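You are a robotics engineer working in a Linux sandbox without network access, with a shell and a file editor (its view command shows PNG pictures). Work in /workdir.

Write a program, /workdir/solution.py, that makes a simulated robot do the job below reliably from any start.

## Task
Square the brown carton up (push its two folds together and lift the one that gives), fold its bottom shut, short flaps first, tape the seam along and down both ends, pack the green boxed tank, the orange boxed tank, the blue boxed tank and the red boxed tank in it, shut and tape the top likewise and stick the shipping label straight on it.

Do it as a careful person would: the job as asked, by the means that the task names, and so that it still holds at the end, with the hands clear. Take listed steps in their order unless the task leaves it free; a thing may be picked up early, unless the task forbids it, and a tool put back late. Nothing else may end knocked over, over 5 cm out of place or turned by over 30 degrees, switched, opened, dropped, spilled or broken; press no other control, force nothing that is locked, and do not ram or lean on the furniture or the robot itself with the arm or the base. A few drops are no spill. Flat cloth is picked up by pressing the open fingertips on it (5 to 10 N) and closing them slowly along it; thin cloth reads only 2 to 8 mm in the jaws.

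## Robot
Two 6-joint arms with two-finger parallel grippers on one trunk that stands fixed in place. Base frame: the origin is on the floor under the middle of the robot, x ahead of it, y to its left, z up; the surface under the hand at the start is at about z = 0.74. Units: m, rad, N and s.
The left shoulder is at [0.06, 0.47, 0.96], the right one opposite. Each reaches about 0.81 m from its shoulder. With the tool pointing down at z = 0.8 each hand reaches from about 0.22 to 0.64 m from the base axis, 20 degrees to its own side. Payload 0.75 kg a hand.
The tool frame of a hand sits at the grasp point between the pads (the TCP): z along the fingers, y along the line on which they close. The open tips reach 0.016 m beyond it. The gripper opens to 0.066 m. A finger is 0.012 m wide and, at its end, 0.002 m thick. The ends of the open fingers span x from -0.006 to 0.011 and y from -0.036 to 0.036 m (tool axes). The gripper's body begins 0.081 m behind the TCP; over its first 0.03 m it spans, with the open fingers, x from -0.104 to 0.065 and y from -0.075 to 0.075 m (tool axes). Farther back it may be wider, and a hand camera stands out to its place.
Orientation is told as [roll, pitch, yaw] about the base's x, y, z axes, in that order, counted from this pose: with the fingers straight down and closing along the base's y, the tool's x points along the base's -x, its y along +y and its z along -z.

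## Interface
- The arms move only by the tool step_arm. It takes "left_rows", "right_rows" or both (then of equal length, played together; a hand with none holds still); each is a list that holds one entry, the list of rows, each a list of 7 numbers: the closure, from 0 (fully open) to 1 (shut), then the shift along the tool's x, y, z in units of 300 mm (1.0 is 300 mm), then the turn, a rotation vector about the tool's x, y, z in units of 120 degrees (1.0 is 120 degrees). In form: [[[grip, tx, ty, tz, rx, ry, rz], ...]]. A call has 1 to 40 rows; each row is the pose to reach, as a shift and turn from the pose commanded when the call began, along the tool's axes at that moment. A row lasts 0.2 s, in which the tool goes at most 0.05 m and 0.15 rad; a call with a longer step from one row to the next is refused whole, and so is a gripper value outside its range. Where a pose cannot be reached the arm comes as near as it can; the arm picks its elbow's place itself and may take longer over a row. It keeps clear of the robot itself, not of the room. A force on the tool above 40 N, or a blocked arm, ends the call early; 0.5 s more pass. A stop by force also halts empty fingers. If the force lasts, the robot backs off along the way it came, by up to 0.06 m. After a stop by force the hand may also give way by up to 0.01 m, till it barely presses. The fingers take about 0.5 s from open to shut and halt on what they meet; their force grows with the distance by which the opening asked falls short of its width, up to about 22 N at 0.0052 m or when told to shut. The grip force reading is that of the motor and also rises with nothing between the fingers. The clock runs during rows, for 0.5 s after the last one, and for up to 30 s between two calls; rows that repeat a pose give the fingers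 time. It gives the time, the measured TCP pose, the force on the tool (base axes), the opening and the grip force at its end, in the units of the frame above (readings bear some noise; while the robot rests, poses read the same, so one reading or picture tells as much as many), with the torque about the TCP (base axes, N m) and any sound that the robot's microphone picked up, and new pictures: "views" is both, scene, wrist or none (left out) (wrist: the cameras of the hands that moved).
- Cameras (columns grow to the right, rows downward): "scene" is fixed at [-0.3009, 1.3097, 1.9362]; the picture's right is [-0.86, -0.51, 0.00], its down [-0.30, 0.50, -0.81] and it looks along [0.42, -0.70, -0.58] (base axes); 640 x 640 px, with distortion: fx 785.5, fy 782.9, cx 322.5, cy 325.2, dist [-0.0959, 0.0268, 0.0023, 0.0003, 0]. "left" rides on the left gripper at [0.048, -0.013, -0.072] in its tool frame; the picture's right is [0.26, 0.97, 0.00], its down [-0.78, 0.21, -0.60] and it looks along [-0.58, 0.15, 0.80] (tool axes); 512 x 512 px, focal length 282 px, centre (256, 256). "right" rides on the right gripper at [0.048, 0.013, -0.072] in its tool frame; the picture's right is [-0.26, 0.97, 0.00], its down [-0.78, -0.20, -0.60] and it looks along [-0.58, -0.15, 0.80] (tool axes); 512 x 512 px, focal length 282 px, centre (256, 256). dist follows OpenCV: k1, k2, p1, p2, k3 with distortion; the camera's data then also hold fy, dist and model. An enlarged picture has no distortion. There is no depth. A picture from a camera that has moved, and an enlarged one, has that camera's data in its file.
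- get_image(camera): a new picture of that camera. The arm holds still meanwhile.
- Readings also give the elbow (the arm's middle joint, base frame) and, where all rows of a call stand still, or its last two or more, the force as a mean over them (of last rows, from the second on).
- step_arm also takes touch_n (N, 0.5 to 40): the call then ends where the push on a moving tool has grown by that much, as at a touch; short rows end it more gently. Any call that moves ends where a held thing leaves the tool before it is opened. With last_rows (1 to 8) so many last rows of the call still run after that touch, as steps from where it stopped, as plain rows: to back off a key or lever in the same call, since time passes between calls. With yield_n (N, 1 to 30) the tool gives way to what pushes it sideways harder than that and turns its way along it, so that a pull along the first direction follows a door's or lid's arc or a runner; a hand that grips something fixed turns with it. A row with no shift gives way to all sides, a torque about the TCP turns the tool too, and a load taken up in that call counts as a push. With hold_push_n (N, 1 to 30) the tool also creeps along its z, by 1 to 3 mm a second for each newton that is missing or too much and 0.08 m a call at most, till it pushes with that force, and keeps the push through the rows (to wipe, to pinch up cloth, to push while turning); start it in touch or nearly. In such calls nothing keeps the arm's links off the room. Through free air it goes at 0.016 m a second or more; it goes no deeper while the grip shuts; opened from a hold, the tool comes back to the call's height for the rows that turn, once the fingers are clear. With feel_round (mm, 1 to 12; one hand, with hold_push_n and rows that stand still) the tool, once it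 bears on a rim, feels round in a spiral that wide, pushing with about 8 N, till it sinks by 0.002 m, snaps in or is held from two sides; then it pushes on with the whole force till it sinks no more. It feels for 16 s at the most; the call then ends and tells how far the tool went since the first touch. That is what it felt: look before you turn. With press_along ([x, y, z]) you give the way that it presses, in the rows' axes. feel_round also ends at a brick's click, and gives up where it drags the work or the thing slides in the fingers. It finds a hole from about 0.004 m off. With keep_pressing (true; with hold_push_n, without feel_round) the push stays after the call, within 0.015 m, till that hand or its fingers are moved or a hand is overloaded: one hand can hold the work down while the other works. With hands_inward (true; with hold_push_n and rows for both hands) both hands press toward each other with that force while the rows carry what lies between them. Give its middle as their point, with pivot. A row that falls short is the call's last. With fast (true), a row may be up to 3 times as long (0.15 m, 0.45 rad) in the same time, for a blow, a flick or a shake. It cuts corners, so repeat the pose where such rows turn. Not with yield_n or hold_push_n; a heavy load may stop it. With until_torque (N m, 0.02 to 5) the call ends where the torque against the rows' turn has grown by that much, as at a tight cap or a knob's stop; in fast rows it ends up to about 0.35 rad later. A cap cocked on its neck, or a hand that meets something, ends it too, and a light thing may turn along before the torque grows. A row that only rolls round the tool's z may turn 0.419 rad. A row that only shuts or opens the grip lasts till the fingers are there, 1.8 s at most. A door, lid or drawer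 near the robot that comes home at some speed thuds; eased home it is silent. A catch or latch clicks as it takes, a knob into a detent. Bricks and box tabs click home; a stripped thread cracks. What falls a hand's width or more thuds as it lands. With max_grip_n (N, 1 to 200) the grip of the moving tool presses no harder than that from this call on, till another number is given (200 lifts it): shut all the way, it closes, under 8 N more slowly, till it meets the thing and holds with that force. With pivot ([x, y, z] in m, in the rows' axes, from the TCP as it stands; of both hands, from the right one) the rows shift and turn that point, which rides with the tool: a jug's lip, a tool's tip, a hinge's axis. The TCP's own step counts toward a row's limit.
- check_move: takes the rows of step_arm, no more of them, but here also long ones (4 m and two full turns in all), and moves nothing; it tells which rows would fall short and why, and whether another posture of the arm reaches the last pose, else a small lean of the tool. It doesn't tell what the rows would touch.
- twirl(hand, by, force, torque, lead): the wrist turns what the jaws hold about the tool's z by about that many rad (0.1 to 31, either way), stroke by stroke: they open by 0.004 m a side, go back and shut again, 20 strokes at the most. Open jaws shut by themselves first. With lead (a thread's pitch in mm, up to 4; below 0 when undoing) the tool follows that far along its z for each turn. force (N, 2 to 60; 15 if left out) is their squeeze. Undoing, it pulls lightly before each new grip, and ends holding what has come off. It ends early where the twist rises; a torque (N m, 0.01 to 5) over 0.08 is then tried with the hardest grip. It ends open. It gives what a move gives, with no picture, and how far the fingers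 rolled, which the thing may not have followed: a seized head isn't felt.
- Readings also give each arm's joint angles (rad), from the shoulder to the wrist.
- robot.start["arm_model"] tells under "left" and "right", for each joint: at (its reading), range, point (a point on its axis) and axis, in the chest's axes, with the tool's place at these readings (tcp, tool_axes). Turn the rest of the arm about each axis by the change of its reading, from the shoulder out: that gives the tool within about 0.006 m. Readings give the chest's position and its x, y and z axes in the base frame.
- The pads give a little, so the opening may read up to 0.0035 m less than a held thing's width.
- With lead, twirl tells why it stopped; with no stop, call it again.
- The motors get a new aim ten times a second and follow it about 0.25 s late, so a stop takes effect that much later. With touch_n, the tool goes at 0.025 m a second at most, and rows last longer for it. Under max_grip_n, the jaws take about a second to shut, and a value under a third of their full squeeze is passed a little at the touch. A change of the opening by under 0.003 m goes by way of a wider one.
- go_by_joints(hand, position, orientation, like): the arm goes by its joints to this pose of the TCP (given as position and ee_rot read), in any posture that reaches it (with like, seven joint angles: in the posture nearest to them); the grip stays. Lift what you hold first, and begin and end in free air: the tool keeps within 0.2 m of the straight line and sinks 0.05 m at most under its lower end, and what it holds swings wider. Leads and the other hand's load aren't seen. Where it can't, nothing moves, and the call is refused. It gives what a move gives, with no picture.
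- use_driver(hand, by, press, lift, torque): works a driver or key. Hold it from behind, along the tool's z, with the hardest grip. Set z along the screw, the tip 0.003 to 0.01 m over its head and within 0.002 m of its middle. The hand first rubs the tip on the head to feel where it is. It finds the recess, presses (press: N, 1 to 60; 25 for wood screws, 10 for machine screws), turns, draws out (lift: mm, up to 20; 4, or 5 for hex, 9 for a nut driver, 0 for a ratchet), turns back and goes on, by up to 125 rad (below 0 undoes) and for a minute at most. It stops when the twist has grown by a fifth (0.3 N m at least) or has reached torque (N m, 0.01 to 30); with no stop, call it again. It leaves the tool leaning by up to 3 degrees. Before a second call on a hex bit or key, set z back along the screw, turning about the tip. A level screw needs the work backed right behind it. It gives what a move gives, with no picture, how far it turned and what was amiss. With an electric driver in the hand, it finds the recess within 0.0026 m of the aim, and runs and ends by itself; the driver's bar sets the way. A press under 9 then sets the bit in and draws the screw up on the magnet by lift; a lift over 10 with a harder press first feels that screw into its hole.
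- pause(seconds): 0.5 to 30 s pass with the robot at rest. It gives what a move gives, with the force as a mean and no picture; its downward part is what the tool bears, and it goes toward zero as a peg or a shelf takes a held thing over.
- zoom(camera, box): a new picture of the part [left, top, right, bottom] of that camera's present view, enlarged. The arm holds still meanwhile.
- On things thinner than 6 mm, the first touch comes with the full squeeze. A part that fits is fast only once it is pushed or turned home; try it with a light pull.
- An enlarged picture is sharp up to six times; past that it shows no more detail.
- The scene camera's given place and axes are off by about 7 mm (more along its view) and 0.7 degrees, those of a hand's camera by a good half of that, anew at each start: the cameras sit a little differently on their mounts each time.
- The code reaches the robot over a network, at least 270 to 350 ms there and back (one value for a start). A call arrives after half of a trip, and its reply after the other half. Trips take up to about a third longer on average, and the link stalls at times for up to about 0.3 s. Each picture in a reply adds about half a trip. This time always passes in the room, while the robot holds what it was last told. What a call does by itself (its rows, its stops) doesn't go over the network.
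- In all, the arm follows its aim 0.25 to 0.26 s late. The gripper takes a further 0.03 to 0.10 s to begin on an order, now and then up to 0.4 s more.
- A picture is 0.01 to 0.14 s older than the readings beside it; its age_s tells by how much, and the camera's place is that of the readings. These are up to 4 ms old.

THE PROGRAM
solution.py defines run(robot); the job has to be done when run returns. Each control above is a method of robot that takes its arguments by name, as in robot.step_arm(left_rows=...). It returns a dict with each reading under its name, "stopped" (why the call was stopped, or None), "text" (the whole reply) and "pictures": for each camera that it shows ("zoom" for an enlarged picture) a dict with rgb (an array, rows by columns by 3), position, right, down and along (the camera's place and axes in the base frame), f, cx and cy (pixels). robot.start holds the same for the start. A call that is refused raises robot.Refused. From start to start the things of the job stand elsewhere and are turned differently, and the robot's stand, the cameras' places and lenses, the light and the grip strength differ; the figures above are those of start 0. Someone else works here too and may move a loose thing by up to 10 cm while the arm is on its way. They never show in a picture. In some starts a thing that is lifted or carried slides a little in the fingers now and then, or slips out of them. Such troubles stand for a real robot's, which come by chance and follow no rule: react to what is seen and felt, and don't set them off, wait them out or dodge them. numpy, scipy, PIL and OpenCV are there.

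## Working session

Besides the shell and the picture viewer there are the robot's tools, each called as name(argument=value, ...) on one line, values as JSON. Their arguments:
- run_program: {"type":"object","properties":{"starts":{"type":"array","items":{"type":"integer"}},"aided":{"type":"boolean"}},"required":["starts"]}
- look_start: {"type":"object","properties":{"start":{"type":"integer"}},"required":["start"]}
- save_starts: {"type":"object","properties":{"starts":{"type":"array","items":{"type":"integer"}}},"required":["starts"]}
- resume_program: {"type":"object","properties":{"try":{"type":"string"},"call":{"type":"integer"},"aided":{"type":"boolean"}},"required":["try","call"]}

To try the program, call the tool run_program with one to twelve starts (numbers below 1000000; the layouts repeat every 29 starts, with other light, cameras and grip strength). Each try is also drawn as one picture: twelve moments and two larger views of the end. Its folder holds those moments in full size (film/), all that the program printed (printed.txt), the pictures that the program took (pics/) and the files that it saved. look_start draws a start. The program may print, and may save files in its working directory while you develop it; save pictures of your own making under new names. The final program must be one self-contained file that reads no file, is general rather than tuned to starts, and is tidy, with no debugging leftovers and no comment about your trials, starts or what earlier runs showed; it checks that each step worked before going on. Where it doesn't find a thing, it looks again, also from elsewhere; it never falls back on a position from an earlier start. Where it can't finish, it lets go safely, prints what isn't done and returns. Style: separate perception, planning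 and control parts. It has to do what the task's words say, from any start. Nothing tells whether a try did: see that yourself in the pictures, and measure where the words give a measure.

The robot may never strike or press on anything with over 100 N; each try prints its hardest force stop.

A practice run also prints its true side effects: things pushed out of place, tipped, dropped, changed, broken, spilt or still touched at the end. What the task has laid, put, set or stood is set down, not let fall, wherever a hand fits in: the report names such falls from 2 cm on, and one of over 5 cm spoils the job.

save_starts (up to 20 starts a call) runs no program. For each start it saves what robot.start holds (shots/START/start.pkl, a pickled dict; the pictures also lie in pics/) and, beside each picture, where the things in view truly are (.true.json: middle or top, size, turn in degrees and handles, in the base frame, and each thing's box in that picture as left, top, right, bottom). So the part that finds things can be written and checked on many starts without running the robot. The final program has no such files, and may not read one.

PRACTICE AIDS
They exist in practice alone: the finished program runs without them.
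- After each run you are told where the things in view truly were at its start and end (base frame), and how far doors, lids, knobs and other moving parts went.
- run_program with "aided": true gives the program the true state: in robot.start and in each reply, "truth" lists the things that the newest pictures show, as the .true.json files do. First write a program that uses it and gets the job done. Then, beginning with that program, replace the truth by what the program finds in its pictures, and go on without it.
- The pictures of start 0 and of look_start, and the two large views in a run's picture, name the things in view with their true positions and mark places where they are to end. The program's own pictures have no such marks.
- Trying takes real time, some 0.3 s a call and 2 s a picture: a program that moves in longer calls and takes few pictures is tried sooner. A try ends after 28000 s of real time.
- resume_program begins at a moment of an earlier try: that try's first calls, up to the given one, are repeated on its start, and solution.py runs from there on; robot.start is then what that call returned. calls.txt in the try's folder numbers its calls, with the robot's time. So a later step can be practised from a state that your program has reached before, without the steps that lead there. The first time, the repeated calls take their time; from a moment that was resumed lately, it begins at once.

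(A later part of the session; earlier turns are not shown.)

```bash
    """The carton rests on its lower corner with both folds at one height."""
    return cradles(frame, np.array([0, -0.08, 0.008 + LONG * sin(diagonal(angle)[1])]), angle, 0, (dip, dip), gaps)


def rolled_cradles(frame, angle, roll, height, gaps):
    """The carton hangs by its folds, rolled about the line between them."""
    middle = np.array([-0.03 * roll / 90, -0.08, height])
    rolling, leaning = about(apply(frame, middle), frame[:3, 1] * roll * DEG), about(TIP, -EY * 20 * DEG * sin(roll))
    return {hand: rolling @ tool @ leaning for hand, tool in cradles(frame, middle, angle, 0, [15 * cos(roll)] * 2, gaps).items()}


def standing_cradles(middle, angle, azimuth, gap, back=0.0):
    """The carton stands on end; the line between its folds has this azimuth."""
    half = (LONG * heading((azimuth - angle / 2) * DEG) + SHORT * heading((azimuth + angle / 2) * DEG)) / 2
    half += (back + BOARD / sin(angle / 2) - gap / 2 / np.tan(angle / 2 * DEG)) * heading(azimuth * DEG)
    return {hand: tip_at(middle + side * half, pointing(azimuth - 90 - 90 * side, 20, 180)) for hand, side in SIDE.items()}


def roomy_place(frame, edge, blocks):
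    """Where near its present place the flat carton leaves most room for the hands at its folds."""
    centres = [[(x, y, 0) for x in np.linspace(-0.13, 0.13, 9) for y in (0.128, 0, -0.288)]]
    radii = [np.zeros(27)]
    for tools in (on_flat(np.eye(4), (0.135, -0.297), (0, 0)), lying_cradles(np.eye(4), 25, (0.012, 0.02))):
        for hand, tool in tools.items():
            spheres = hand_spheres(hand, FULL_OPENING)
            centres.append(apply(tool, spheres[:, :3]))
            radii.append(spheres[:, 3])
    centres, radii = np.vstack(centres), np.concatenate(radii)
    options = np.array([(x, frame[1, 3] + y, yaw) for x in np.arange(max(edge + 0.11, 0.4), 0.5, 0.01)
                        for y in np.arange(-0.08, 0.061, 0.005) for yaw in (-0.1, -0.05, 0, 0.05, 0.1)])
    places = [pose((x, y, TABLE), turn(yaw * EZ)) for x, y, yaw in options]
    gaps = gaps_to(np.array([apply(place, centres) for place in places]), radii, blocks, (np.full((1, 3), 9.0), 0))
    cost = np.abs(options - (0.44, frame[1, 3], 0)) @ (0.05, 0.02, 0.04) - np.minimum(gaps.min(axis=1), 0.015)
    return places[cost.argmin()]


def wall_holds(frame, along, dips, out=0.0, height=0.005, roll=0):
    """The fingertips on the two long walls of the standing carton."""
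    return {hand: frame @ tip_at((side * (OUTSIDE[0] + out), along, height), pointing(90 + 90 * side, dip, roll), -cos(roll))
            for (hand, side), dip in zip(SIDE.items(), dips)}


def plan_shift(start, end):
    """Where along the walls to hold the carton, and the hands' dips at both ends, to slide it between two places."""
    def best(along):
        dips, worst = [], 0.25
        for frame in (start, end):
            options = [[(comfort(hand, [wall_holds(frame, along, (dip, dip), out)[hand] for out in (0.02, 0)]), dip)
                        for dip in range(42, 67, 4) if abs(postures(hand, wall_holds(frame, along, (dip, dip))[hand])[0][0][3]) < 2]
                       for hand in HANDS]
            chosen = [max(own, default=(-1, 58)) for own in options]
            dips.append([dip for _, dip in chosen])
            worst = min(worst, *[ease for ease, _ in chosen])
        return worst - along, along, np.array(dips)
    return max(map(best, (0, 0.025, 0.05, 0.07)), key=lambda option: option[0])[1:]


def on_short_flaps(rim, angle, lift=0.0):
    """The left fingertips on the near short flap and the right ones on the far one, bent so far."""
    tools = {}
    for hand, side in SIDE.items():
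        radius = np.interp(angle, (45, 126), (0.055, 0.046)) if side > 0 else 0.056
        rotation = pointing(-90, 48) if side > 0 else pointing(0, np.interp(angle, (0, 85), (62, 78)))
        off = 0.0055 + lift
        place = (0.0025 * (1 - side), side * (LONG / 2 - radius * sin(angle) + off * cos(angle)), radius * cos(angle) + off * sin(angle))
        tools[hand] = rim @ tip_at(place, rotation)
    return tools


def over_seam(rim, x, z, dip=78):
    """The right hand steep over the middle of the carton."""
    return rim @ tip_at((x, 0, z), pointing(0, dip))


def by_long_flap(hand, rim, x, z, dip):
    """A hand reaching in flat over the long wall on its own side."""
    side = SIDE[hand]
    return rim @ tip_at((side * x, 0.05 if side > 0 else -0.02, z), pointing(190 if side > 0 else 22, dip, 180), -1)


def on_long_edge(hand, rim, angle, lift=0.0):
    """The underside of the shut fingers bears on the edge of a long flap that is bent so far."""
    return by_long_flap(hand, rim, 0.062 - 0.081 * sin(angle), np.interp(angle, (10, 40, 50), (0.001, 0.001, 0.0065))
                        + 0.081 * cos(angle) + lift, np.interp(angle, (0, 40, 90), (6, 10, 21)))


def on_long_face(rim, angle, lift=0.0):
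    """The left fingertips on the face of their long flap."""
    off = 0.004 + lift
    return by_long_flap("left", rim, SHORT / 2 - 0.05 * sin(angle) + off * cos(angle), 0.0035 + 0.05 * cos(angle) + off * sin(angle), 32)


def holding_down(top, x, y, z, dip=60, azimuth=-90):
    """The left fingertips on the shut carton."""
    return top @ tip_at((x, y, z), pointing(azimuth, dip), 1)


GUN_GRIP = tip_at((-0.04, -0.0185, -0.013), pointing(0, 56, 180))
STRAIGHT_WRIST = np.array([8, -5, 105, 0, 0, 0]) * DEG


def gun_rotation(azimuth, handle):
    """The upright gun, set to run along an azimuth with its handle so far above that direction."""
    ahead = heading(azimuth * DEG)
    return axes(np.cross(EZ, ahead), x=-(cos(handle) * ahead + sin(handle) * EZ))


def gun_on(top, y, z, handle):
    """The gun with its roller in the plane of the seam."""
    rotation = gun_rotation(90, handle)
    return top @ pose((0, y, z) - rotation @ ROLLER, rotation)


def gun_raising(lying):
    """Poses of the gun as it is rolled upright, its nose on the table, so that it doesn't sag in the jaws."""
    hull = np.vstack([drum(ROLLER, ROLLER_RADIUS, (-0.029, 0.027)), drum(ROLL, ROLL_RADIUS, (-0.026, 0.025)),
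                      box((-0.041, -0.034, -0.029), (0, 0.021, -0.027))])
    upright, poses = pose(rotation=gun_rotation(180, 80)), [lying]
    for share in np.linspace(0, 1, 11):
        rotation = blend(lying, upright, share)[:3, :3]
        frame = pose(apply(lying, GUN_GRIP[:3, 3]) - rotation @ GUN_GRIP[:3, 3] + (0.06 * share, 0.02 + 0.02 * share, 0), rotation)
        frame[2, 3] += TABLE + 0.001 - apply(frame, hull)[:, 2].min() + 0.2 * max(0, share - 0.65)
        poses.append(frame)
    return poses


def tank_grip(lean=28, skew=0):
    """The tool in a tank's frame: leaning along it, so that the hand fits between the long flaps."""
    return tip_at((0.027, 0, TANK[2] / 2 - 0.016), pointing(skew, 90 - lean))


def plan_tank_grasp(tank, blocks):
    """The tank's frame, turned the way in which the left hand takes it best, and the grip."""
    def merit(frame, lean, skew):
        tools = [shifted(frame @ tank_grip(lean, skew), z * EZ) for z in (0.07, 0)]
        return (min(comfort("left", tools), 0.2) + 10 * min(clearance("left", tools, FULL_OPENING, blocks), 0.005)
                - 0.006 * (abs(lean - 28) + abs(skew)))
    options = [(tank @ pose(rotation=turn(half * np.pi * EZ)), lean, skew)
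               for half in (0, 1) for lean in (28, 22, 16, 34) for skew in (0, -8, 8, -15, 15)]
    frame, lean, skew = max(options, key=lambda option: merit(*option))
    return frame @ tank_grip(lean, skew), tank_grip(lean)


def tank_in(carton, y, height):
    """A tank across the upright carton, so high over its floor."""
    return carton @ pose((-0.01, y, TANK[2] / 2 - SHORT_HINGE + height), turn(np.pi * EZ))


def pinch(label, x, z, pitch, swing):
    """The right jaws at the free end of a label, one over the other."""
    return label @ pose((x, 0, z), turn(EY * pitch * DEG)) @ tip_at(np.zeros(3), pointing(swing, 0, -90))


def label_place(top):
    return top @ pose((-0.0415, 0, 0), turn(EZ * 90 * DEG))


def plan_pinch(label, place, blocks):
    """The swing and pitch with which the right hand both takes the label and lays it best."""
    def merit(swing, pitch):
        taking = [pinch(label, x, z, pitch, swing) for x, z in ((-0.075, 0), (-0.045, 0), (-0.06, 0.1))]
        laying = [pinch(place, -0.04, z, tilt, swing) for z, tilt in ((0.09, 15), (0.007, 28))]
        return (min(comfort("right", taking), comfort("right", laying), 0.2) - 0.004 * (pitch - 25) - 0.001 * abs(swing + 35)
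                + 10 * min(clearance("right", taking[:2], 0.016, blocks), 0.008))
    return max(((swing, pitch) for swing in range(-65, 11, 10) for pitch in (25, 30, 35, 40)), key=lambda option: merit(*option))
E
cat > src/7_job.py <<'E'


# ======================================================================
# Control: the steps of the job
# ======================================================================

SURVEY_VIEWS = np.array([(120, 45, 0.38, -100), (-10, 40, 0.37, 0), (10, 40, 0.4, -150), (40, 40, 0.4, -130),
                         (55, 40, 0.4, 90), (100, 40, 0.36, 90)])
NO_PUSH = {hand: np.zeros(3) for hand in HANDS}
OPEN, SHUT, AJAR = np.zeros(4), np.full(4, 90 * DEG), np.array([50, 90, 50, 90]) * DEG    # the flaps of one end


class Bench:
    """The robot with what it knows of the things on the table, and its ways of looking for them."""

    def __init__(self, robot):
        self.rig = Rig(robot)
        self.edge = 0.24
        self.places = {}
        self.obstacles = {"unknown": block((0.2, -0.6, TABLE), (0.8, 0.55, TABLE + 0.06))}

    def note(self, name, frame, extent=None):
        self.places[name] = frame
        self.obstacles[name] = block(*(extent or EXTENTS[name]), frame)

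    def note_carton(self, frame, parts):
        corners = np.vstack([part for _, part in parts])
        self.note("carton", frame, (corners.min(axis=0), corners.max(axis=0)))

    def blocks(self, *without):
        return furniture(self.edge) + [obstacle for name, obstacle in self.obstacles.items() if name not in without]

    def travel(self, tools, *without, **options):
        for hand, tool in tools.items():
            self.rig.travel(hand, tool, self.blocks(*without), **options)

    def park(self, *hands):
        self.travel({hand: PARKED[hand] for hand in hands})

    def look(self, hands, target, dip, distance, aside=0, azimuth=None, spin=0):
        """Pictures of a target; each hand looks from its own side, or so many degrees aside of that."""
        there = []
        for hand in hands:
            away = np.subtract(target, SHOULDER[hand])
            wish = (np.arctan2(away[1], away[0]) / DEG + aside if azimuth is None else azimuth, dip, distance, spin)
            tool = vantage(hand, np.array(target), np.array(wish), self.blocks(), self.rig.beside(hand))
            if tool is not None:
                self.travel({hand: tool}, rest=1)
                there.append(hand)
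        return [self.rig.picture(hand) for hand in there]

    def find(self, name, model, hands, dip, distance, middle=np.zeros(3), **options):
        """Look for a thing round its last known place, from one side after another."""
        near, pictures = self.places[name], []
        for aside, further in ((0, 0), (30, 0.06), (-30, 0.06), (0, 0.14)):
            pictures = pictures[-2:] + self.look(hands, apply(near, middle), dip, distance + further, aside)
            seen = locate(model, near, pictures, radius=0.13 + further, **options)
            if seen.good:
                return seen
        raise Trouble(f"the {name} {'tank ' * (name in TANK_PAINTS)}isn't to be seen")

    def find_lying_carton(self, angle):
        seen = self.find("carton", lying_parts, HANDS, 45, 0.4, np.array([0, -0.08, 0.02]), form=[angle * DEG], unsure=[0.2])
        self.note_carton(seen.frame, lying_parts(seen.form))
        return seen.frame, seen.form[0] / DEG

    def find_carton(self, upper, lower, hands=HANDS):
        """The standing carton, whose flaps are about as given."""
        loose = 0.15 * (upper < 1.5)
        seen = self.find("carton", carton_parts, hands, 38, 0.42, form=np.r_[0, upper, lower], unsure=np.r_[0.1, loose, 0.03 * (lower < 1.5)])
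        self.note_carton(seen.frame, carton_parts(seen.form))
        return seen

    def survey(self):
        """Calibrate the arms on the flat carton and find all things."""
        rig, middle, pictures = self.rig, np.array([0.44, -0.04, TABLE]), []
        areas = {"left": pose((0.46, 0.3, TABLE + TANK[2] / 2)), "right": pose((0.53, -0.4, TABLE + GUN_HEIGHT))}
        wide = {}
        self.park("right")
        for hand, side in SIDE.items():
            own = [picture for azimuth, dip, distance, spin in SURVEY_VIEWS
                   for picture in self.look([hand], middle, dip, distance, azimuth=-side * azimuth, spin=-side * spin)]
            rig[hand].gain = colour_gain([picture.raw for picture in own])
            wide[hand] = [picture for aside in (-25, 25) for picture in self.look([hand], areas[hand][:3, 3], 55, 0.38, aside)]
            pictures += own
            self.park(hand)
        calibrate(rig.arms, pictures, {}, [40])
        things = {"carton": (flat_parts(()), next(search(flat_parts(()), pose(middle + 0.08 * EY), 0.15, 0.5, pictures)))}
        things = {"carton": (flat_parts(()), calibrate(rig.arms, pictures, things, [40, 18])[0]["carton"])}
        wanted = [(paint, tank_parts(paint), "left", areas["left"], {"swing": 1.47}) for paint in TANK_PAINTS]
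        wanted += [("gun", gun_parts, "right", areas["right"], {}),
                   ("label", label_parts, "right", pose((0.6, -0.48, TABLE + LABEL_HEIGHT)), {"context": feeder_parts})]
        for picture in wide["left"] + wide["right"]:
            picture.develop()
        for name, model, hand, near, options in wanted:
            self.places[name], seen = near, locate(model, near, wide[hand], radius=0.2, **options)
            seen = seen if seen.good else self.find(name, model, [hand], 55, 0.36, **options)
            things[name] = model(())[::2], seen.frame
        frames, agreeing = calibrate(rig.arms, pictures + wide["left"] + wide["right"], things, [10, 6])
        if min(agreeing.values()) < 7:
            raise Trouble("the arms can't be calibrated on what the cameras show")
        self.edge, self.obstacles = table_edge(pictures), {}
        self.note_carton(frames.pop("carton"), flat_parts(()))
        for name, frame in frames.items():
            self.note(name, frame)


def slide_flat_carton(bench):
    """Drag the flat carton to where there is room at both of its folds."""
    rig, start = bench.rig, bench.places["carton"]
    end = roomy_place(start, bench.edge, bench.blocks("carton")[1:])
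    if np.all(np.less(apart(start, end), (0.008, 0.04))):
        return
    ys, tops = (0.07, -0.2), np.array([0.007, 0.009])
    bench.travel(on_flat(start, ys, tops + 0.03))
    rig.move(on_flat(start, ys, tops), speed=0.03)
    rig.push({hand: -5 * EZ for hand in HANDS})
    rig.move(paths([on_flat(blend(start, end, share), ys, tops) for share in (0.5, 1)]), speed=0.04, spin=0.2)
    rig.move(on_flat(end, ys, tops + 0.04), speed=0.06, push=NO_PUSH)
    bench.note_carton(end, flat_parts(()))


def lift_fold(bench, frame, force):
    """Push the two folds together till one gives, raise that one and let it sink to where it stays."""
    rig, along, ys = bench.rig, frame[:3, 1], (0.135, -0.297)
    bench.travel(on_flat(frame, ys, (0.05, 0.05)))
    rig.move(on_flat(frame, ys, (0.004, 0.004)), speed=0.06)
    rig.settle(*HANDS)
    met = rig.feel(HANDS, -EZ, 0.014)
    heights = np.array([apply(inverse(frame), met[hand])[2] - 0.0012 if hand in met else 0 for hand in HANDS])
    rig.move(on_flat(frame, ys, heights + (0.0005, 0.0025)))
    rig.move(on_flat(frame, (0.135, -0.276), heights + (0.0005, 0.0025)), speed=0.03)
    rig.push(inward(along, 8), rest=0)
    rig.move(on_flat(frame, (0.135, -0.276), heights + (0.0005, 0.02)), speed=0.03)
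    rig.squeeze(force)
    rig.squeeze(7)
    for first, last, push in ((8, 25, 9), (25, 75, 2)):
        rig.move(paths([lifting_fold(frame, heights, angle) for angle in np.linspace(first, last, 6)[1:]]),
                 speed=0.06, push=inward(along, push))
    rig.move(paths([lifting_fold(frame, heights, angle, 0.004) for angle in range(70, 19, -10)]
                   + [lifting_fold(frame, heights, 20, 0.02)]), speed=0.08, push=NO_PUSH)
    rig.shift({"left": 0.06 * EZ + 0.005 * along, "right": 0.04 * EZ})


def stand_up(bench, frame, angle):
    """Take the opened carton by its folds, stand it on its top flaps and bend it past square so that it stays square."""
    rig, along = bench.rig, frame[:3, 1]
    loose = lying_cradles(frame, angle + 3, (0.006, 0.02))
    bench.travel({hand: shifted(tool, 0.045 * EZ) for hand, tool in loose.items()})
    rig.move({hand: shifted(tool, 0.01 * EZ) for hand, tool in loose.items()})
    rig.move(loose, speed=0.02)
    rig.move(lying_cradles(frame, angle + 10), speed=0.04, push=inward(along, 4))
    for opened, dip, gaps in ((50, 50, (0.066, 0.06)), (68, 25, (0.05, 0.04)), (76, 15, (0.04, 0.04))):
        rig.move(rocked_cradles(frame, opened, dip, gaps), speed=0.08, spin=0.5, opening=dict(zip(HANDS, gaps)), push=inward(along, 3))
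    rolling = ((78, 5, 0.19), (83, 30, 0.21), (90, 60, 0.21), (97, 90, 0.2), (101, 90, 0.132))
    rig.move(paths([rolled_cradles(frame, *step, gaps) for step in rolling]), speed=0.1, spin=0.6)
    start, azimuth = apply(frame, (-0.03, -0.08, 0.13)), 90 + yaw_of(frame) / DEG
    end = np.array([WORK_SPOT[0] - 0.01, start[1] - 0.02, TABLE + 0.129])
    rig.move(paths([standing_cradles(start + share * (end - start), 100 + 10 * share, azimuth + share * (68 - azimuth), 0.03)
                    for share in (0.5, 1)]), speed=0.08, spin=0.45, opening=dict.fromkeys(HANDS, 0.03), push=inward(heading(68 * DEG), 2))
    rig.move(paths([standing_cradles(end, opened, 68, 0.025) for opened in np.linspace(110, 126, 4)]),
             speed=0.05, opening=dict.fromkeys(HANDS, 0.025))
    rig.move(paths([standing_cradles(end, opened, 68, 0.025) for opened in np.linspace(126, 70, 8)]
                   + [standing_cradles(end, 70, 68, 0.025, 0.02)]), speed=0.05, push=NO_PUSH)
    bench.note_carton(spot((*end[:2], 203), TABLE + LONG_HINGE + FLAP), carton_parts(np.zeros(9)))
    rig.set_jaws(left=FULL_OPENING, right=FULL_OPENING)


def shift_carton(bench, seen, place, force):
    """Slide the standing carton to a place between the fingertips."""
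    rig, start, end = bench.rig, seen.frame, spot(place, seen.frame[2, 3])
    along, dips = plan_shift(start, end)
    rig.set_jaws(left=FULL_OPENING, right=FULL_OPENING)
    bench.travel(wall_holds(start, along, dips[0], 0.02))
    rig.move(wall_holds(start, along, dips[0]), speed=0.04, push=inward(start[:3, 0], force))
    for shares in np.linspace(0, 1, 7)[1:].reshape(2, 3):
        rig.move(paths([wall_holds(blend(start, end, share), along, dips[0] + share * (dips[1] - dips[0]), height=0.007)
                        for share in shares]), speed=0.08, spin=0.4, push=inward(blend(start, end, shares[1])[:3, 0], force))
    rig.move(wall_holds(end, along, dips[1], height=0.003), push=inward(end[:3, 0], force))
    rig.move(wall_holds(end, along, dips[1], 0.02), speed=0.05, push=NO_PUSH)
    bench.note_carton(end, carton_parts(seen.form))


def bring_carton(bench, place, upper, lower, force=3):
    """Have the carton stand at a place; returns its sighting there."""
    for _ in range(4):
        seen = bench.find_carton(upper, lower)
        if np.all(np.less(apart(seen.frame, spot(place, seen.frame[2, 3])), (0.012, 5 * DEG))):
            return seen
        shift_carton(bench, seen, place, force)
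    raise Trouble("the carton doesn't stay where it is put")


def square_up(bench):
    slide_flat_carton(bench)
    frame, angle = bench.find_lying_carton(2)
    for force in (26, 28, 30):
        if angle < 13:
            lift_fold(bench, frame, force)
            bench.note_carton(frame, lying_parts([22 * DEG]))
            frame, angle = bench.find_lying_carton(20)
    if angle < 13:
        raise Trouble("neither fold gives")
    stand_up(bench, frame, angle)
    if abs(bring_carton(bench, WORK_SPOT, OPEN, OPEN).form[0]) > 12 * DEG:
        raise Trouble("the carton doesn't stay square")


def fold_flaps(bench):
    """Fold the upper flaps in: the short ones past level, and while the right hand holds them the long ones over them."""
    rig, rim = bench.rig, shifted(bench.places["carton"], SHORT_HINGE * EZ)
    rig.set_jaws(left=FULL_OPENING, right=0)
    bench.travel(on_short_flaps(rim, 0, 0.028))
    rig.move(paths([on_short_flaps(rim, *step) for step in ((0, 0.008), (20, 0.002), (45, 0))]), speed=0.05)
    rig.move(paths([on_short_flaps(rim, angle) for angle in (65, 85, 105, 126)]), speed=0.05, push={hand: -4 * EZ for hand in HANDS})
    rig.wait(7)
    away = {"left": rim @ tip_at((0, 0.131, 0.09), pointing(-90, 48)), "right": over_seam(rim, 0, 0.05)}
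    rig.move(paths([on_short_flaps(rim, angle) for angle in (100, 70, 48)] + [away]), speed=0.08, push=NO_PUSH)
    rig.move({"left": shifted(away["left"], 0.04 * rim[:3, 1]), "right": over_seam(rim, 0, 0)}, opening={"left": 0})
    rig.set_jaws(right=FULL_OPENING)
    rig.move({"right": over_seam(rim, -0.003, -0.034)}, speed=0.03, push={"right": -3 * EZ})
    bench.travel({"left": by_long_flap("left", rim, 0.11, 0.1, 10)})
    rig.move({"left": [by_long_flap("left", rim, 0.072, 0.092, 6)] + [on_long_edge("left", rim, angle) for angle in (3, 16)]}, speed=0.04)
    rig.move({"left": [on_long_edge("left", rim, angle) for angle in (31, 43)]}, speed=0.04, push={"left": -4 * EZ})
    rig.move({"right": [over_seam(rim, *step) for step in ((-0.008, -0.015), (-0.015, 0.01), (-0.025, 0.06, 75), (-0.04, 0.12, 70))]},
             speed=0.06, push={"right": 0 * EZ})
    rig.move({"left": [on_long_edge("left", rim, angle) for angle in (50, 60, 75, 90)]}, speed=0.05, opening={"right": 0})
    bench.travel({"right": by_long_flap("right", rim, 0.11, 0.1, 10)})
    rig.move({"left": [on_long_edge("left", rim, angle) for angle in (75, 60, 45)]
              + [on_long_edge("left", rim, 45, 0.01), on_long_face(rim, 45, 0.02)]}, speed=0.08, push={"left": 0 * EZ})
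    rig.move({"left": [on_long_face(rim, angle) for angle in (45, 60, 75, 91)]}, speed=0.06, push={"left": -4 * EZ})
    rig.push({"left": -10 * EZ})
    rig.move({"right": [by_long_flap("right", rim, 0.072, 0.092, 6)] + [on_long_edge("right", rim, angle) for angle in (3, 16)]}, speed=0.04)
    rig.move({"right": [on_long_edge("right", rim, angle) for angle in (31, 43, 50, 60, 75, 90)]}, speed=0.045, push={"right": -4 * EZ})
    rig.wait(6)
    heights = [rig[hand].tip[2] - rim[2, 3] for hand in HANDS]
    rig.move({"right": [on_long_edge("right", rim, angle) for angle in (75, 60, 45)] + [on_long_edge("right", rim, 45, 0.04)]},
             speed=0.08, push={"right": 0 * EZ})
    rig.move({"left": [on_long_face(rim, angle) for angle in (75, 60, 45)] + [on_long_face(rim, 45, 0.03)]}, speed=0.08, push={"left": 0 * EZ})
    rig.set_jaws(left=FULL_OPENING, right=FULL_OPENING)
    if max(heights) > 0.025:
        raise Trouble("the flaps don't go down")


def take_gun(bench):
    """Grip the tape gun by its handle and raise it; returns the poses that it went through."""
    rig = bench.rig
    rig.set_jaws(right=0.05)
    lying = bench.find("gun", gun_parts, ["right"], 62, 0.24).frame
    bench.note("gun", lying)
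    rig.flip_wrist("right", STRAIGHT_WRIST, bench.blocks())
    bench.travel({"right": shifted(lying @ GUN_GRIP, 0.07 * EZ)})
    rig.picture("right")
    rig.move({"right": lying @ GUN_GRIP}, speed=0.06)
    rig.settle("right")
    rig.set_jaws(right=0)
    rig.picture("right")
    raising = gun_raising(lying)
    rig["right"].carry(GUN_GRIP, GUN_SPHERES, GUN_MASS, GUN_CENTRE)
    rig.move({"right": [frame @ GUN_GRIP for frame in raising]}, speed=0.1, spin=0.5)
    del bench.obstacles["gun"]
    rig.flip_wrist("right", STRAIGHT_WRIST, bench.blocks())
    rig.picture("right")
    return raising


def put_gun_back(bench, raising):
    rig = bench.rig
    rig.flip_wrist("right", STRAIGHT_WRIST, bench.blocks())
    bench.travel({"right": raising[-1] @ GUN_GRIP})
    rig.move({"right": [frame @ GUN_GRIP for frame in raising[::-1]]}, speed=0.08, spin=0.5)
    rig["right"].carry()
    rig.move({"right": rig["right"].goal})
    rig.set_jaws(right=0.045)
    rig.shift({"right": 0.08 * EZ})
    bench.note("gun", raising[0])
    rig.flip_wrist("right", STRAIGHT_WRIST, bench.blocks())
    rig.set_jaws(right=FULL_OPENING)


def run_tape(bench, top):
    """Roll tape up the far end, along the seam and down the near end, and cut it."""
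    rig, ahead = bench.rig, top[:3, 1]

    def roll(steps, push=None):
        rig.move({"right": [gun_on(top, *step) @ GUN_GRIP for step in steps]}, speed=0.04, push=None if push is None else {"right": push})

    def surface(way, step, lag):
        rig.settle("right")
        met = rig.feel(["right"], way, 0.025, step, lag, apply(inverse(GUN_GRIP), ROLLER))
        if not met:
            raise Trouble("the roller doesn't meet the carton")
        return apply(inverse(top), met["right"])

    bench.travel({"right": gun_on(top, -0.18, -0.05, 138) @ GUN_GRIP, "left": holding_down(top, -0.003, 0.075, 0.07)})
    rig.move({"left": holding_down(top, -0.003, 0.075, 0.025)}, speed=0.05)
    rig.move({"left": holding_down(top, 0, 0.075, 0)}, speed=0.03, opening={"left": 0.04}, push={"left": -14 * EZ})
    roll([(-0.146, -0.052, 138)])
    far = surface(ahead, 0.003, 0.004)[1]
    roll([(far, -0.052, 138)], 5 * ahead)
    for z in (-0.03, -0.015, 0):
        roll([(far, z, 138)])
    roll([(far, 0.015, 135), (-0.13, 0.022, 120)], 2 * ahead)
    roll([(-0.117, 0.017, 100)], 0 * EZ)
    level = surface(-EZ, 0.0015, 0.002)[2]
    for y, handle in ((-0.11, 95), (-0.08, 90), (-0.05, 90), (-0.02, 90)):
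        roll([(y, level, handle)], -7 * EZ)
    rig.move({"left": holding_down(top, 0, 0.075, 0.04)}, speed=0.05, push={"left": 0 * EZ}, opening={"left": FULL_OPENING})
    bench.travel({"left": holding_down(top, 0.062, 0.025, 0.025, 50, -160)}, "carton")
    rig.move({"left": holding_down(top, 0.062, 0.025, 0, 50, -160)}, speed=0.03, push={"left": -12 * EZ})
    for y, handle in ((0.02, 85), (0.06, 80), (0.1, 65), (0.122, 52)):
        roll([(y, level, handle)])
    roll([(0.137, level, 42), (0.147, -0.006, 28)], 0 * EZ)
    near = surface(-ahead, 0.003, 0.004)[1]
    for z in (-0.008, -0.02, -0.035, -0.052):
        roll([(near, z, 28)], -5 * ahead)
    roll([(0.14, -0.055, 45), (0.142, -0.055, 60), (0.15, -0.055, 80)], 0 * EZ)
    roll([(0.2, -0.055, 60), (0.24, -0.055, 60)])
    rig.shift({"left": 0.05 * EZ}, push={"left": 0 * EZ})


def tape_seam(bench, lower, force):
    seen = bring_carton(bench, WORK_SPOT, AJAR, lower, force)
    top = shifted(seen.frame, OUTSIDE[2] * EZ)
    raising = take_gun(bench)
    run_tape(bench, top)
    bench.note_carton(seen.frame, carton_parts(np.r_[0, SHUT, lower]))
    bench.park("left")
    put_gun_back(bench, raising)


def shut_bottom(bench):
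    fold_flaps(bench)


def tape_bottom(bench):
    tape_seam(bench, OPEN, 3)


def turn_over(bench):
    """Lift the carton between the fingertips and turn it end over end onto its taped bottom."""
    rig, start = bench.rig, bring_carton(bench, TURN_SPOT, SHUT, OPEN).frame
    end, dips = spot(PACK_SPOT, TABLE + OUTSIDE[2]), np.array([42, 50])

    def holds(frame, rise, tilt, roll=0, out=0.0):
        spin = about(apply(frame, rise * EZ), frame[:3, 0] * roll * DEG)
        return {hand: spin @ frame @ tip_at((side * (OUTSIDE[0] + out + 0.005 * sin(abs(dip))), 0, rise), pointing(90 + 90 * side, dip, 180))
                for (hand, side), dip in zip(SIDE.items(), tilt * dips * cos(roll))}

    rig.set_jaws(left=FULL_OPENING, right=0.012)
    bench.travel(holds(start, -0.011, 1, out=0.02))
    rig.move(holds(start, -0.011, 1), speed=0.04, push=inward(start[:3, 0], 3))
    rig.push(inward(start[:3, 0], 8))
    rig.move(paths([holds(start, rise, tilt) for rise, tilt in ((0.02, 1), (0.06, 0.6), (0.1, 0.2))]), speed=0.06, spin=0.3)
    rig.move(paths([holds(start, 0.1, 0.2, roll) for roll in range(10, 181, 10)]), speed=0.06, spin=0.5)
    high = shifted(start, 0.089 * EZ)
    rig.move(paths([holds(blend(high, end, share), 0.011, min(1, 0.2 + share), 180) for share in np.linspace(0.1, 1, 10)]),
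             speed=0.06, spin=0.3)
    rig.move(holds(end, 0.009, 1, 180, 0.02), speed=0.05, push=NO_PUSH)
    bench.note_carton(end, carton_parts(np.r_[0, OPEN, SHUT]))
    rig.set_jaws(right=FULL_OPENING)
    bring_carton(bench, PACK_SPOT, OPEN, SHUT)


def take_tank(bench, paint):
    """Take a tank with the left hand and lift it; returns the grip."""
    rig = bench.rig
    rig.set_jaws(left=FULL_OPENING)
    for _ in range(6):
        tool, grip = plan_tank_grasp(bench.places[paint], bench.blocks(paint)[1:])
        bench.travel({"left": shifted(tool, 0.07 * EZ)}, rest=1)
        seen = locate(tank_parts(paint), bench.places[paint], [rig.picture("left")], swing=1.47)
        seen = seen if seen.good else bench.find(paint, tank_parts(paint), ["left"], 52, 0.28, swing=1.47)
        motion = seen.frame @ inverse(bench.places[paint])
        moved = np.any(np.greater(apart(seen.frame, bench.places[paint]), (0.012, 0.1)))
        bench.note(paint, seen.frame)
        if moved:
            continue
        tool = motion @ tool
        rig.move({"left": shifted(tool, 0.025 * EZ)}, speed=0.08)
        rig.settle("left")
        rig.move({"left": tool}, speed=0.04)
        rig.set_jaws(left=0)
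        rig["left"].carry(grip, TANK_SPHERES, 0.1)
        rig.shift({"left": 0.06 * EZ}, speed=0.08)
        if rig["left"].width > 0.035:
            del bench.obstacles[paint]
            return grip
        rig["left"].carry()
        rig.set_jaws(left=FULL_OPENING)
    raise Trouble(f"the {paint} tank can't be taken")


def pack(bench):
    """Stand the tanks side by side across the carton, the outer ones pushed to its ends."""
    rig, carton = bench.rig, bench.places["carton"]
    bench.park("right")
    order = sorted(TANK_PAINTS, key=lambda paint: bench.places[paint][1, 3])
    for paint, y, outer in zip(TANK_PAINTS, (-0.043, 0.043, -0.034, 0.031), (True, True, False, False)):
        grip = take_tank(bench, paint)
        tool = tank_in(carton, y, 0.001) @ grip
        bench.travel({"left": about(apply(tool, TIP) + 0.21 * EZ, carton[:3, 1] * 12 * DEG) @ shifted(tool, 0.21 * EZ)})
        rig.picture("left")
        rig.move({"left": [shifted(tool, 0.11 * EZ), shifted(tool, 0.05 * EZ)]}, speed=0.08)
        rig.settle("left")
        rig.move({"left": tool}, speed=0.04)
        rig["left"].carry()
        rig.set_jaws(left=0.058)
        rig.shift({"left": 0.03 * EZ}, speed=0.06)
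        if outer:
            side = np.sign(y)
            rig.move({"left": [tank_in(carton, side * place, height) @ tank_grip()
                               for place, height in ((-0.035, 0.03), (-0.035, 0), (0.03, 0), (0.022, 0.01))]},
                     speed=0.06, opening={"left": FULL_OPENING})
        rig.move({"left": [tank_in(carton, 0, 0.11) @ tank_grip(), tank_in(carton, 0, 0.19) @ tank_grip(40)]}, speed=0.12)
        rig.picture("left")


def shut_top(bench):
    bring_carton(bench, WORK_SPOT, OPEN, SHUT, 8)
    fold_flaps(bench)


def tape_top(bench):
    tape_seam(bench, SHUT, 8)


def stick_label(bench):
    rig = bench.rig
    top = shifted(bring_carton(bench, WORK_SPOT, SHUT, SHUT, 8).frame, OUTSIDE[2] * EZ)
    label = bench.find("label", label_parts, ["right"], 60, 0.18, context=feeder_parts).frame
    bench.note("label", label)
    place = label_place(top)
    swing, pitch = plan_pinch(label, place, bench.blocks("label", "carton"))
    rig.set_jaws(right=0.016)
    bench.travel({"right": pinch(label, -0.075, 0, pitch, swing)})
    rig.settle("right")
    rig.picture("right")
    rig.move({"right": pinch(label, -0.045, 0, pitch, swing)}, speed=0.03)
    rig.settle("right")
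    rig.set_jaws(right=0)
    rig.move({"right": [pinch(label, x, z, pitch, swing) for x, z in ((-0.05, 0.02), (-0.06, 0.06), (-0.07, 0.14))]}, speed=0.05)
    rig["right"].carry(pinch(np.eye(4), -0.045, 0, 0, swing), LABEL_SPHERES)
    bench.travel({"right": pinch(place, -0.03, 0.09, 15, swing)})
    rig.picture("right")
    rig.picture("left")
    rig.settle("right")
    rig.move({"right": [pinch(place, *step, swing) for step in ((-0.032, 0.05, 15), (-0.044, 0.025, 20), (-0.048, 0.007, 28))]}, speed=0.03)
    rig["right"].carry()

    def press(y):
        rig.move({"left": [holding_down(top, -0.0415, y, z) for z in (0.012, 0)]}, speed=0.04)
        rig.push({"left": -8 * EZ})

    rig.set_jaws(left=0.04)
    bench.travel({"left": holding_down(top, -0.0415, 0.04, 0.03)})
    for y in (0.045, 0.015, -0.01, -0.03, -0.048):
        press(y)
        if y == 0.015:
            rig.set_jaws(right=0.006)
            rig.move({"right": pinch(place, -0.08, 0.009, 28, swing)}, speed=0.02)
            rig.move({"right": pinch(place, -0.14, 0.06, 28, swing)})
        rig.shift({"left": 0.015 * EZ}, push={"left": 0 * EZ})
    rig.shift({"left": 0.04 * EZ})
    rig.set_jaws(left=FULL_OPENING, right=FULL_OPENING)
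    bench.find_carton(SHUT, SHUT)


STEPS = (("finding the things", Bench.survey), ("squaring the carton up", square_up), ("folding the bottom shut", shut_bottom),
         ("taping the bottom", tape_bottom), ("turning the carton over", turn_over), ("packing the tanks", pack),
         ("folding the top shut", shut_top), ("taping the top", tape_top), ("sticking the label on", stick_label))


def run(robot):
    bench = Bench(robot)
    for done, (_, step) in enumerate(STEPS):
        try:
            step(bench)
        except (Trouble, robot.Refused) as trouble:
            print(f"Stopped: {trouble}. Not done: {', '.join(name for name, _ in STEPS[done:])}.")
            break
E
cat > exp/harness.py <<'E'

# ---------------- development harness ----------------
import pickle,time,traceback,sys
np.set_printoptions(precision=4,suppress=True,linewidth=200)
LOG=open('log.txt','w'); META=open('meta.pkl','wb'); MARKS=open('marks.pkl','wb'); SEEN=open('seen.pkl','wb'); CAMS=open('cams.pkl','wb')
def log(*a): print(re.sub(' +',' ',' '.join(map(str,a))).replace('[ ','['),file=LOG,flush=True)
def mm(v): return np.round(np.asarray(v)*1000).astype(int)
def caller():
    f=sys._getframe(1)
    while f and not(JOBLINE<f.f_lineno<ENDLINE and f.f_code.co_name not in('travel','look','park','roll','press','<listcomp>')): f=f.f_back
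    return f'{f.f_code.co_name}:{f.f_lineno-JOBLINE}' if f else '?'
class Rec:
    def __init__(s,robot,n=0): s._r=robot; s.start=robot.start; s.Refused=robot.Refused; s.n=n; s.f=open('rec.pkl','wb'); s.bench=None; s.last=robot.start; s.busy=False
    def __getattr__(s,name):
        def call(**k):
            s.n+=1; r=s.last=getattr(s._r,name)(**k); who=caller()
            d={a:b for a,b in r.items() if a!='pictures'}; d.update(n=s.n,call=name,args=k,wall=time.time(),who=who,zero={h:a.zero for h,a in s.bench.rig.arms.items()},carton=s.bench.places.get('carton'))
            pickle.dump(d,s.f); s.f.flush()
            if name=='step_arm' and SHOTS and re.match(SHOTS,who) and 'LOCAL' not in globals():
                im=s.zoom(camera='scene',box=[235,225,475,465])['pictures']['zoom']['rgb']; pickle.dump(dict(n=s.n-1,who=who,rgb=cv2.resize(im,(400,400),interpolation=cv2.INTER_AREA)),CAMS); CAMS.flush()
            return r
        return call
_picture=Rig.picture
def picture(s,h):
    p=_picture(s,h); a=s[h]; p.n=s.robot.n
    pickle.dump(dict(n=p.n,who=caller(),h=h,reading=a.reading,width=a.width,beside=p.beside,truth=s.robot.last.get('truth'),f=p.focal,cx=p.centre[0]+.5,cy=p.centre[1]+.5,png=cv2.imencode('.png',p.raw)[1],cal=dict(zero=a.zero,mount=a.mount,gain=a.gain)),META); META.flush(); return p
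Rig.picture=picture
_locate=locate
def locate(model,near,pictures,*a,**k):
    s=_locate(model,near,pictures,*a,**k)
    pickle.dump(dict(who=caller(),ns=[p.n for p in pictures],name=model.__qualname__.split('.')[0],parts=model(s.form),near=near,frame=s.frame,form=s.form,support=s.support,count=s.count,args={a:b for a,b in k.items() if a!='context'}),SEEN); SEEN.flush(); return s
def run(robot):
    st=pickle.loads(RESUME) if RESUME else None
    rec=Rec(robot,st['n'] if st else 0); bench=rec.bench=Bench(rec); first=0
    if st:
        first=st['step']; vars(bench).update(st['bench'])
        for h in HANDS: vars(bench.rig[h]).update(st['arms'][h])
    for k in range(first,LAST+2):
        m=dict(n=rec.n,step=k,bench={a:b for a,b in vars(bench).items() if a!='rig'},arms={h:vars(a) for h,a in bench.rig.arms.items()})
        if 'LOCAL' in globals(): m['sim']=robot.save()
        pickle.dump(m,MARKS); MARKS.flush(); log('STEP',k,'call',rec.n)
        if k>LAST or k>=len(STEPS): break
        try: STEPS[k][1](bench)
        except Exception as e:
            log('FAIL',rec.n,repr(e)[:200],*[f'{f.name}:{f.lineno-JOBLINE*(f.lineno>JOBLINE)}' for f in traceback.extract_tb(e.__traceback__)[1:]]); break
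E
cat > mk.py <<'E'
#!/usr/bin/env python3
"""mk.py final | mk.py LAST [from=RUN:STEP] [shots=regex] [out=file] [extra=file]"""
import sys,glob,pickle,os
os.chdir('/workdir'); kw=dict(a.split('=',1) for a in sys.argv[2:]); F=sorted(glob.glob('src/*.py')); T=[open(f).read() for f in F]; s=''.join(T)
if sys.argv[1]!='final':
    R=None
    if 'from' in kw:
        run,step=kw['from'].split(':'); f=open(glob.glob(f'{run}/marks.pkl' if '/' in run else f'runs/{run}*/marks.pkl')[0],'rb')
        while (m:=pickle.load(f))['step']!=int(step): pass
        R=pickle.dumps(m); print('resume at call',m['n'])
    s+=open('exp/harness.py').read()+f"JOBLINE={''.join(T[:-1]).count(chr(10))}; ENDLINE={s.count(chr(10))}; LAST={sys.argv[1]}; SHOTS={kw.get('shots','')!r}; RESUME={R!r}\n"+(open(kw['extra']).read() if 'extra' in kw else '')
open(kw.get('out','solution.py'),'w').write(s)
E
chmod +x mk.py; python3 /tmp/t5.py | awk -F'|' '{print $1,$10}'
```

```text
0 [0 1] 0.1 0.86/54
1 [-1  1] -0.4 0.97/74
2 [-1 -1] 0.4 0.99/77
3 [0 2] -0.2 0.94/31
4 [0 1] -0.1 0.94/46
5 [-2  0] -0.2 0.69/87
6 [2 1] 0.1 0.76/57
8 [-1  1] -0.2 0.95/75
```

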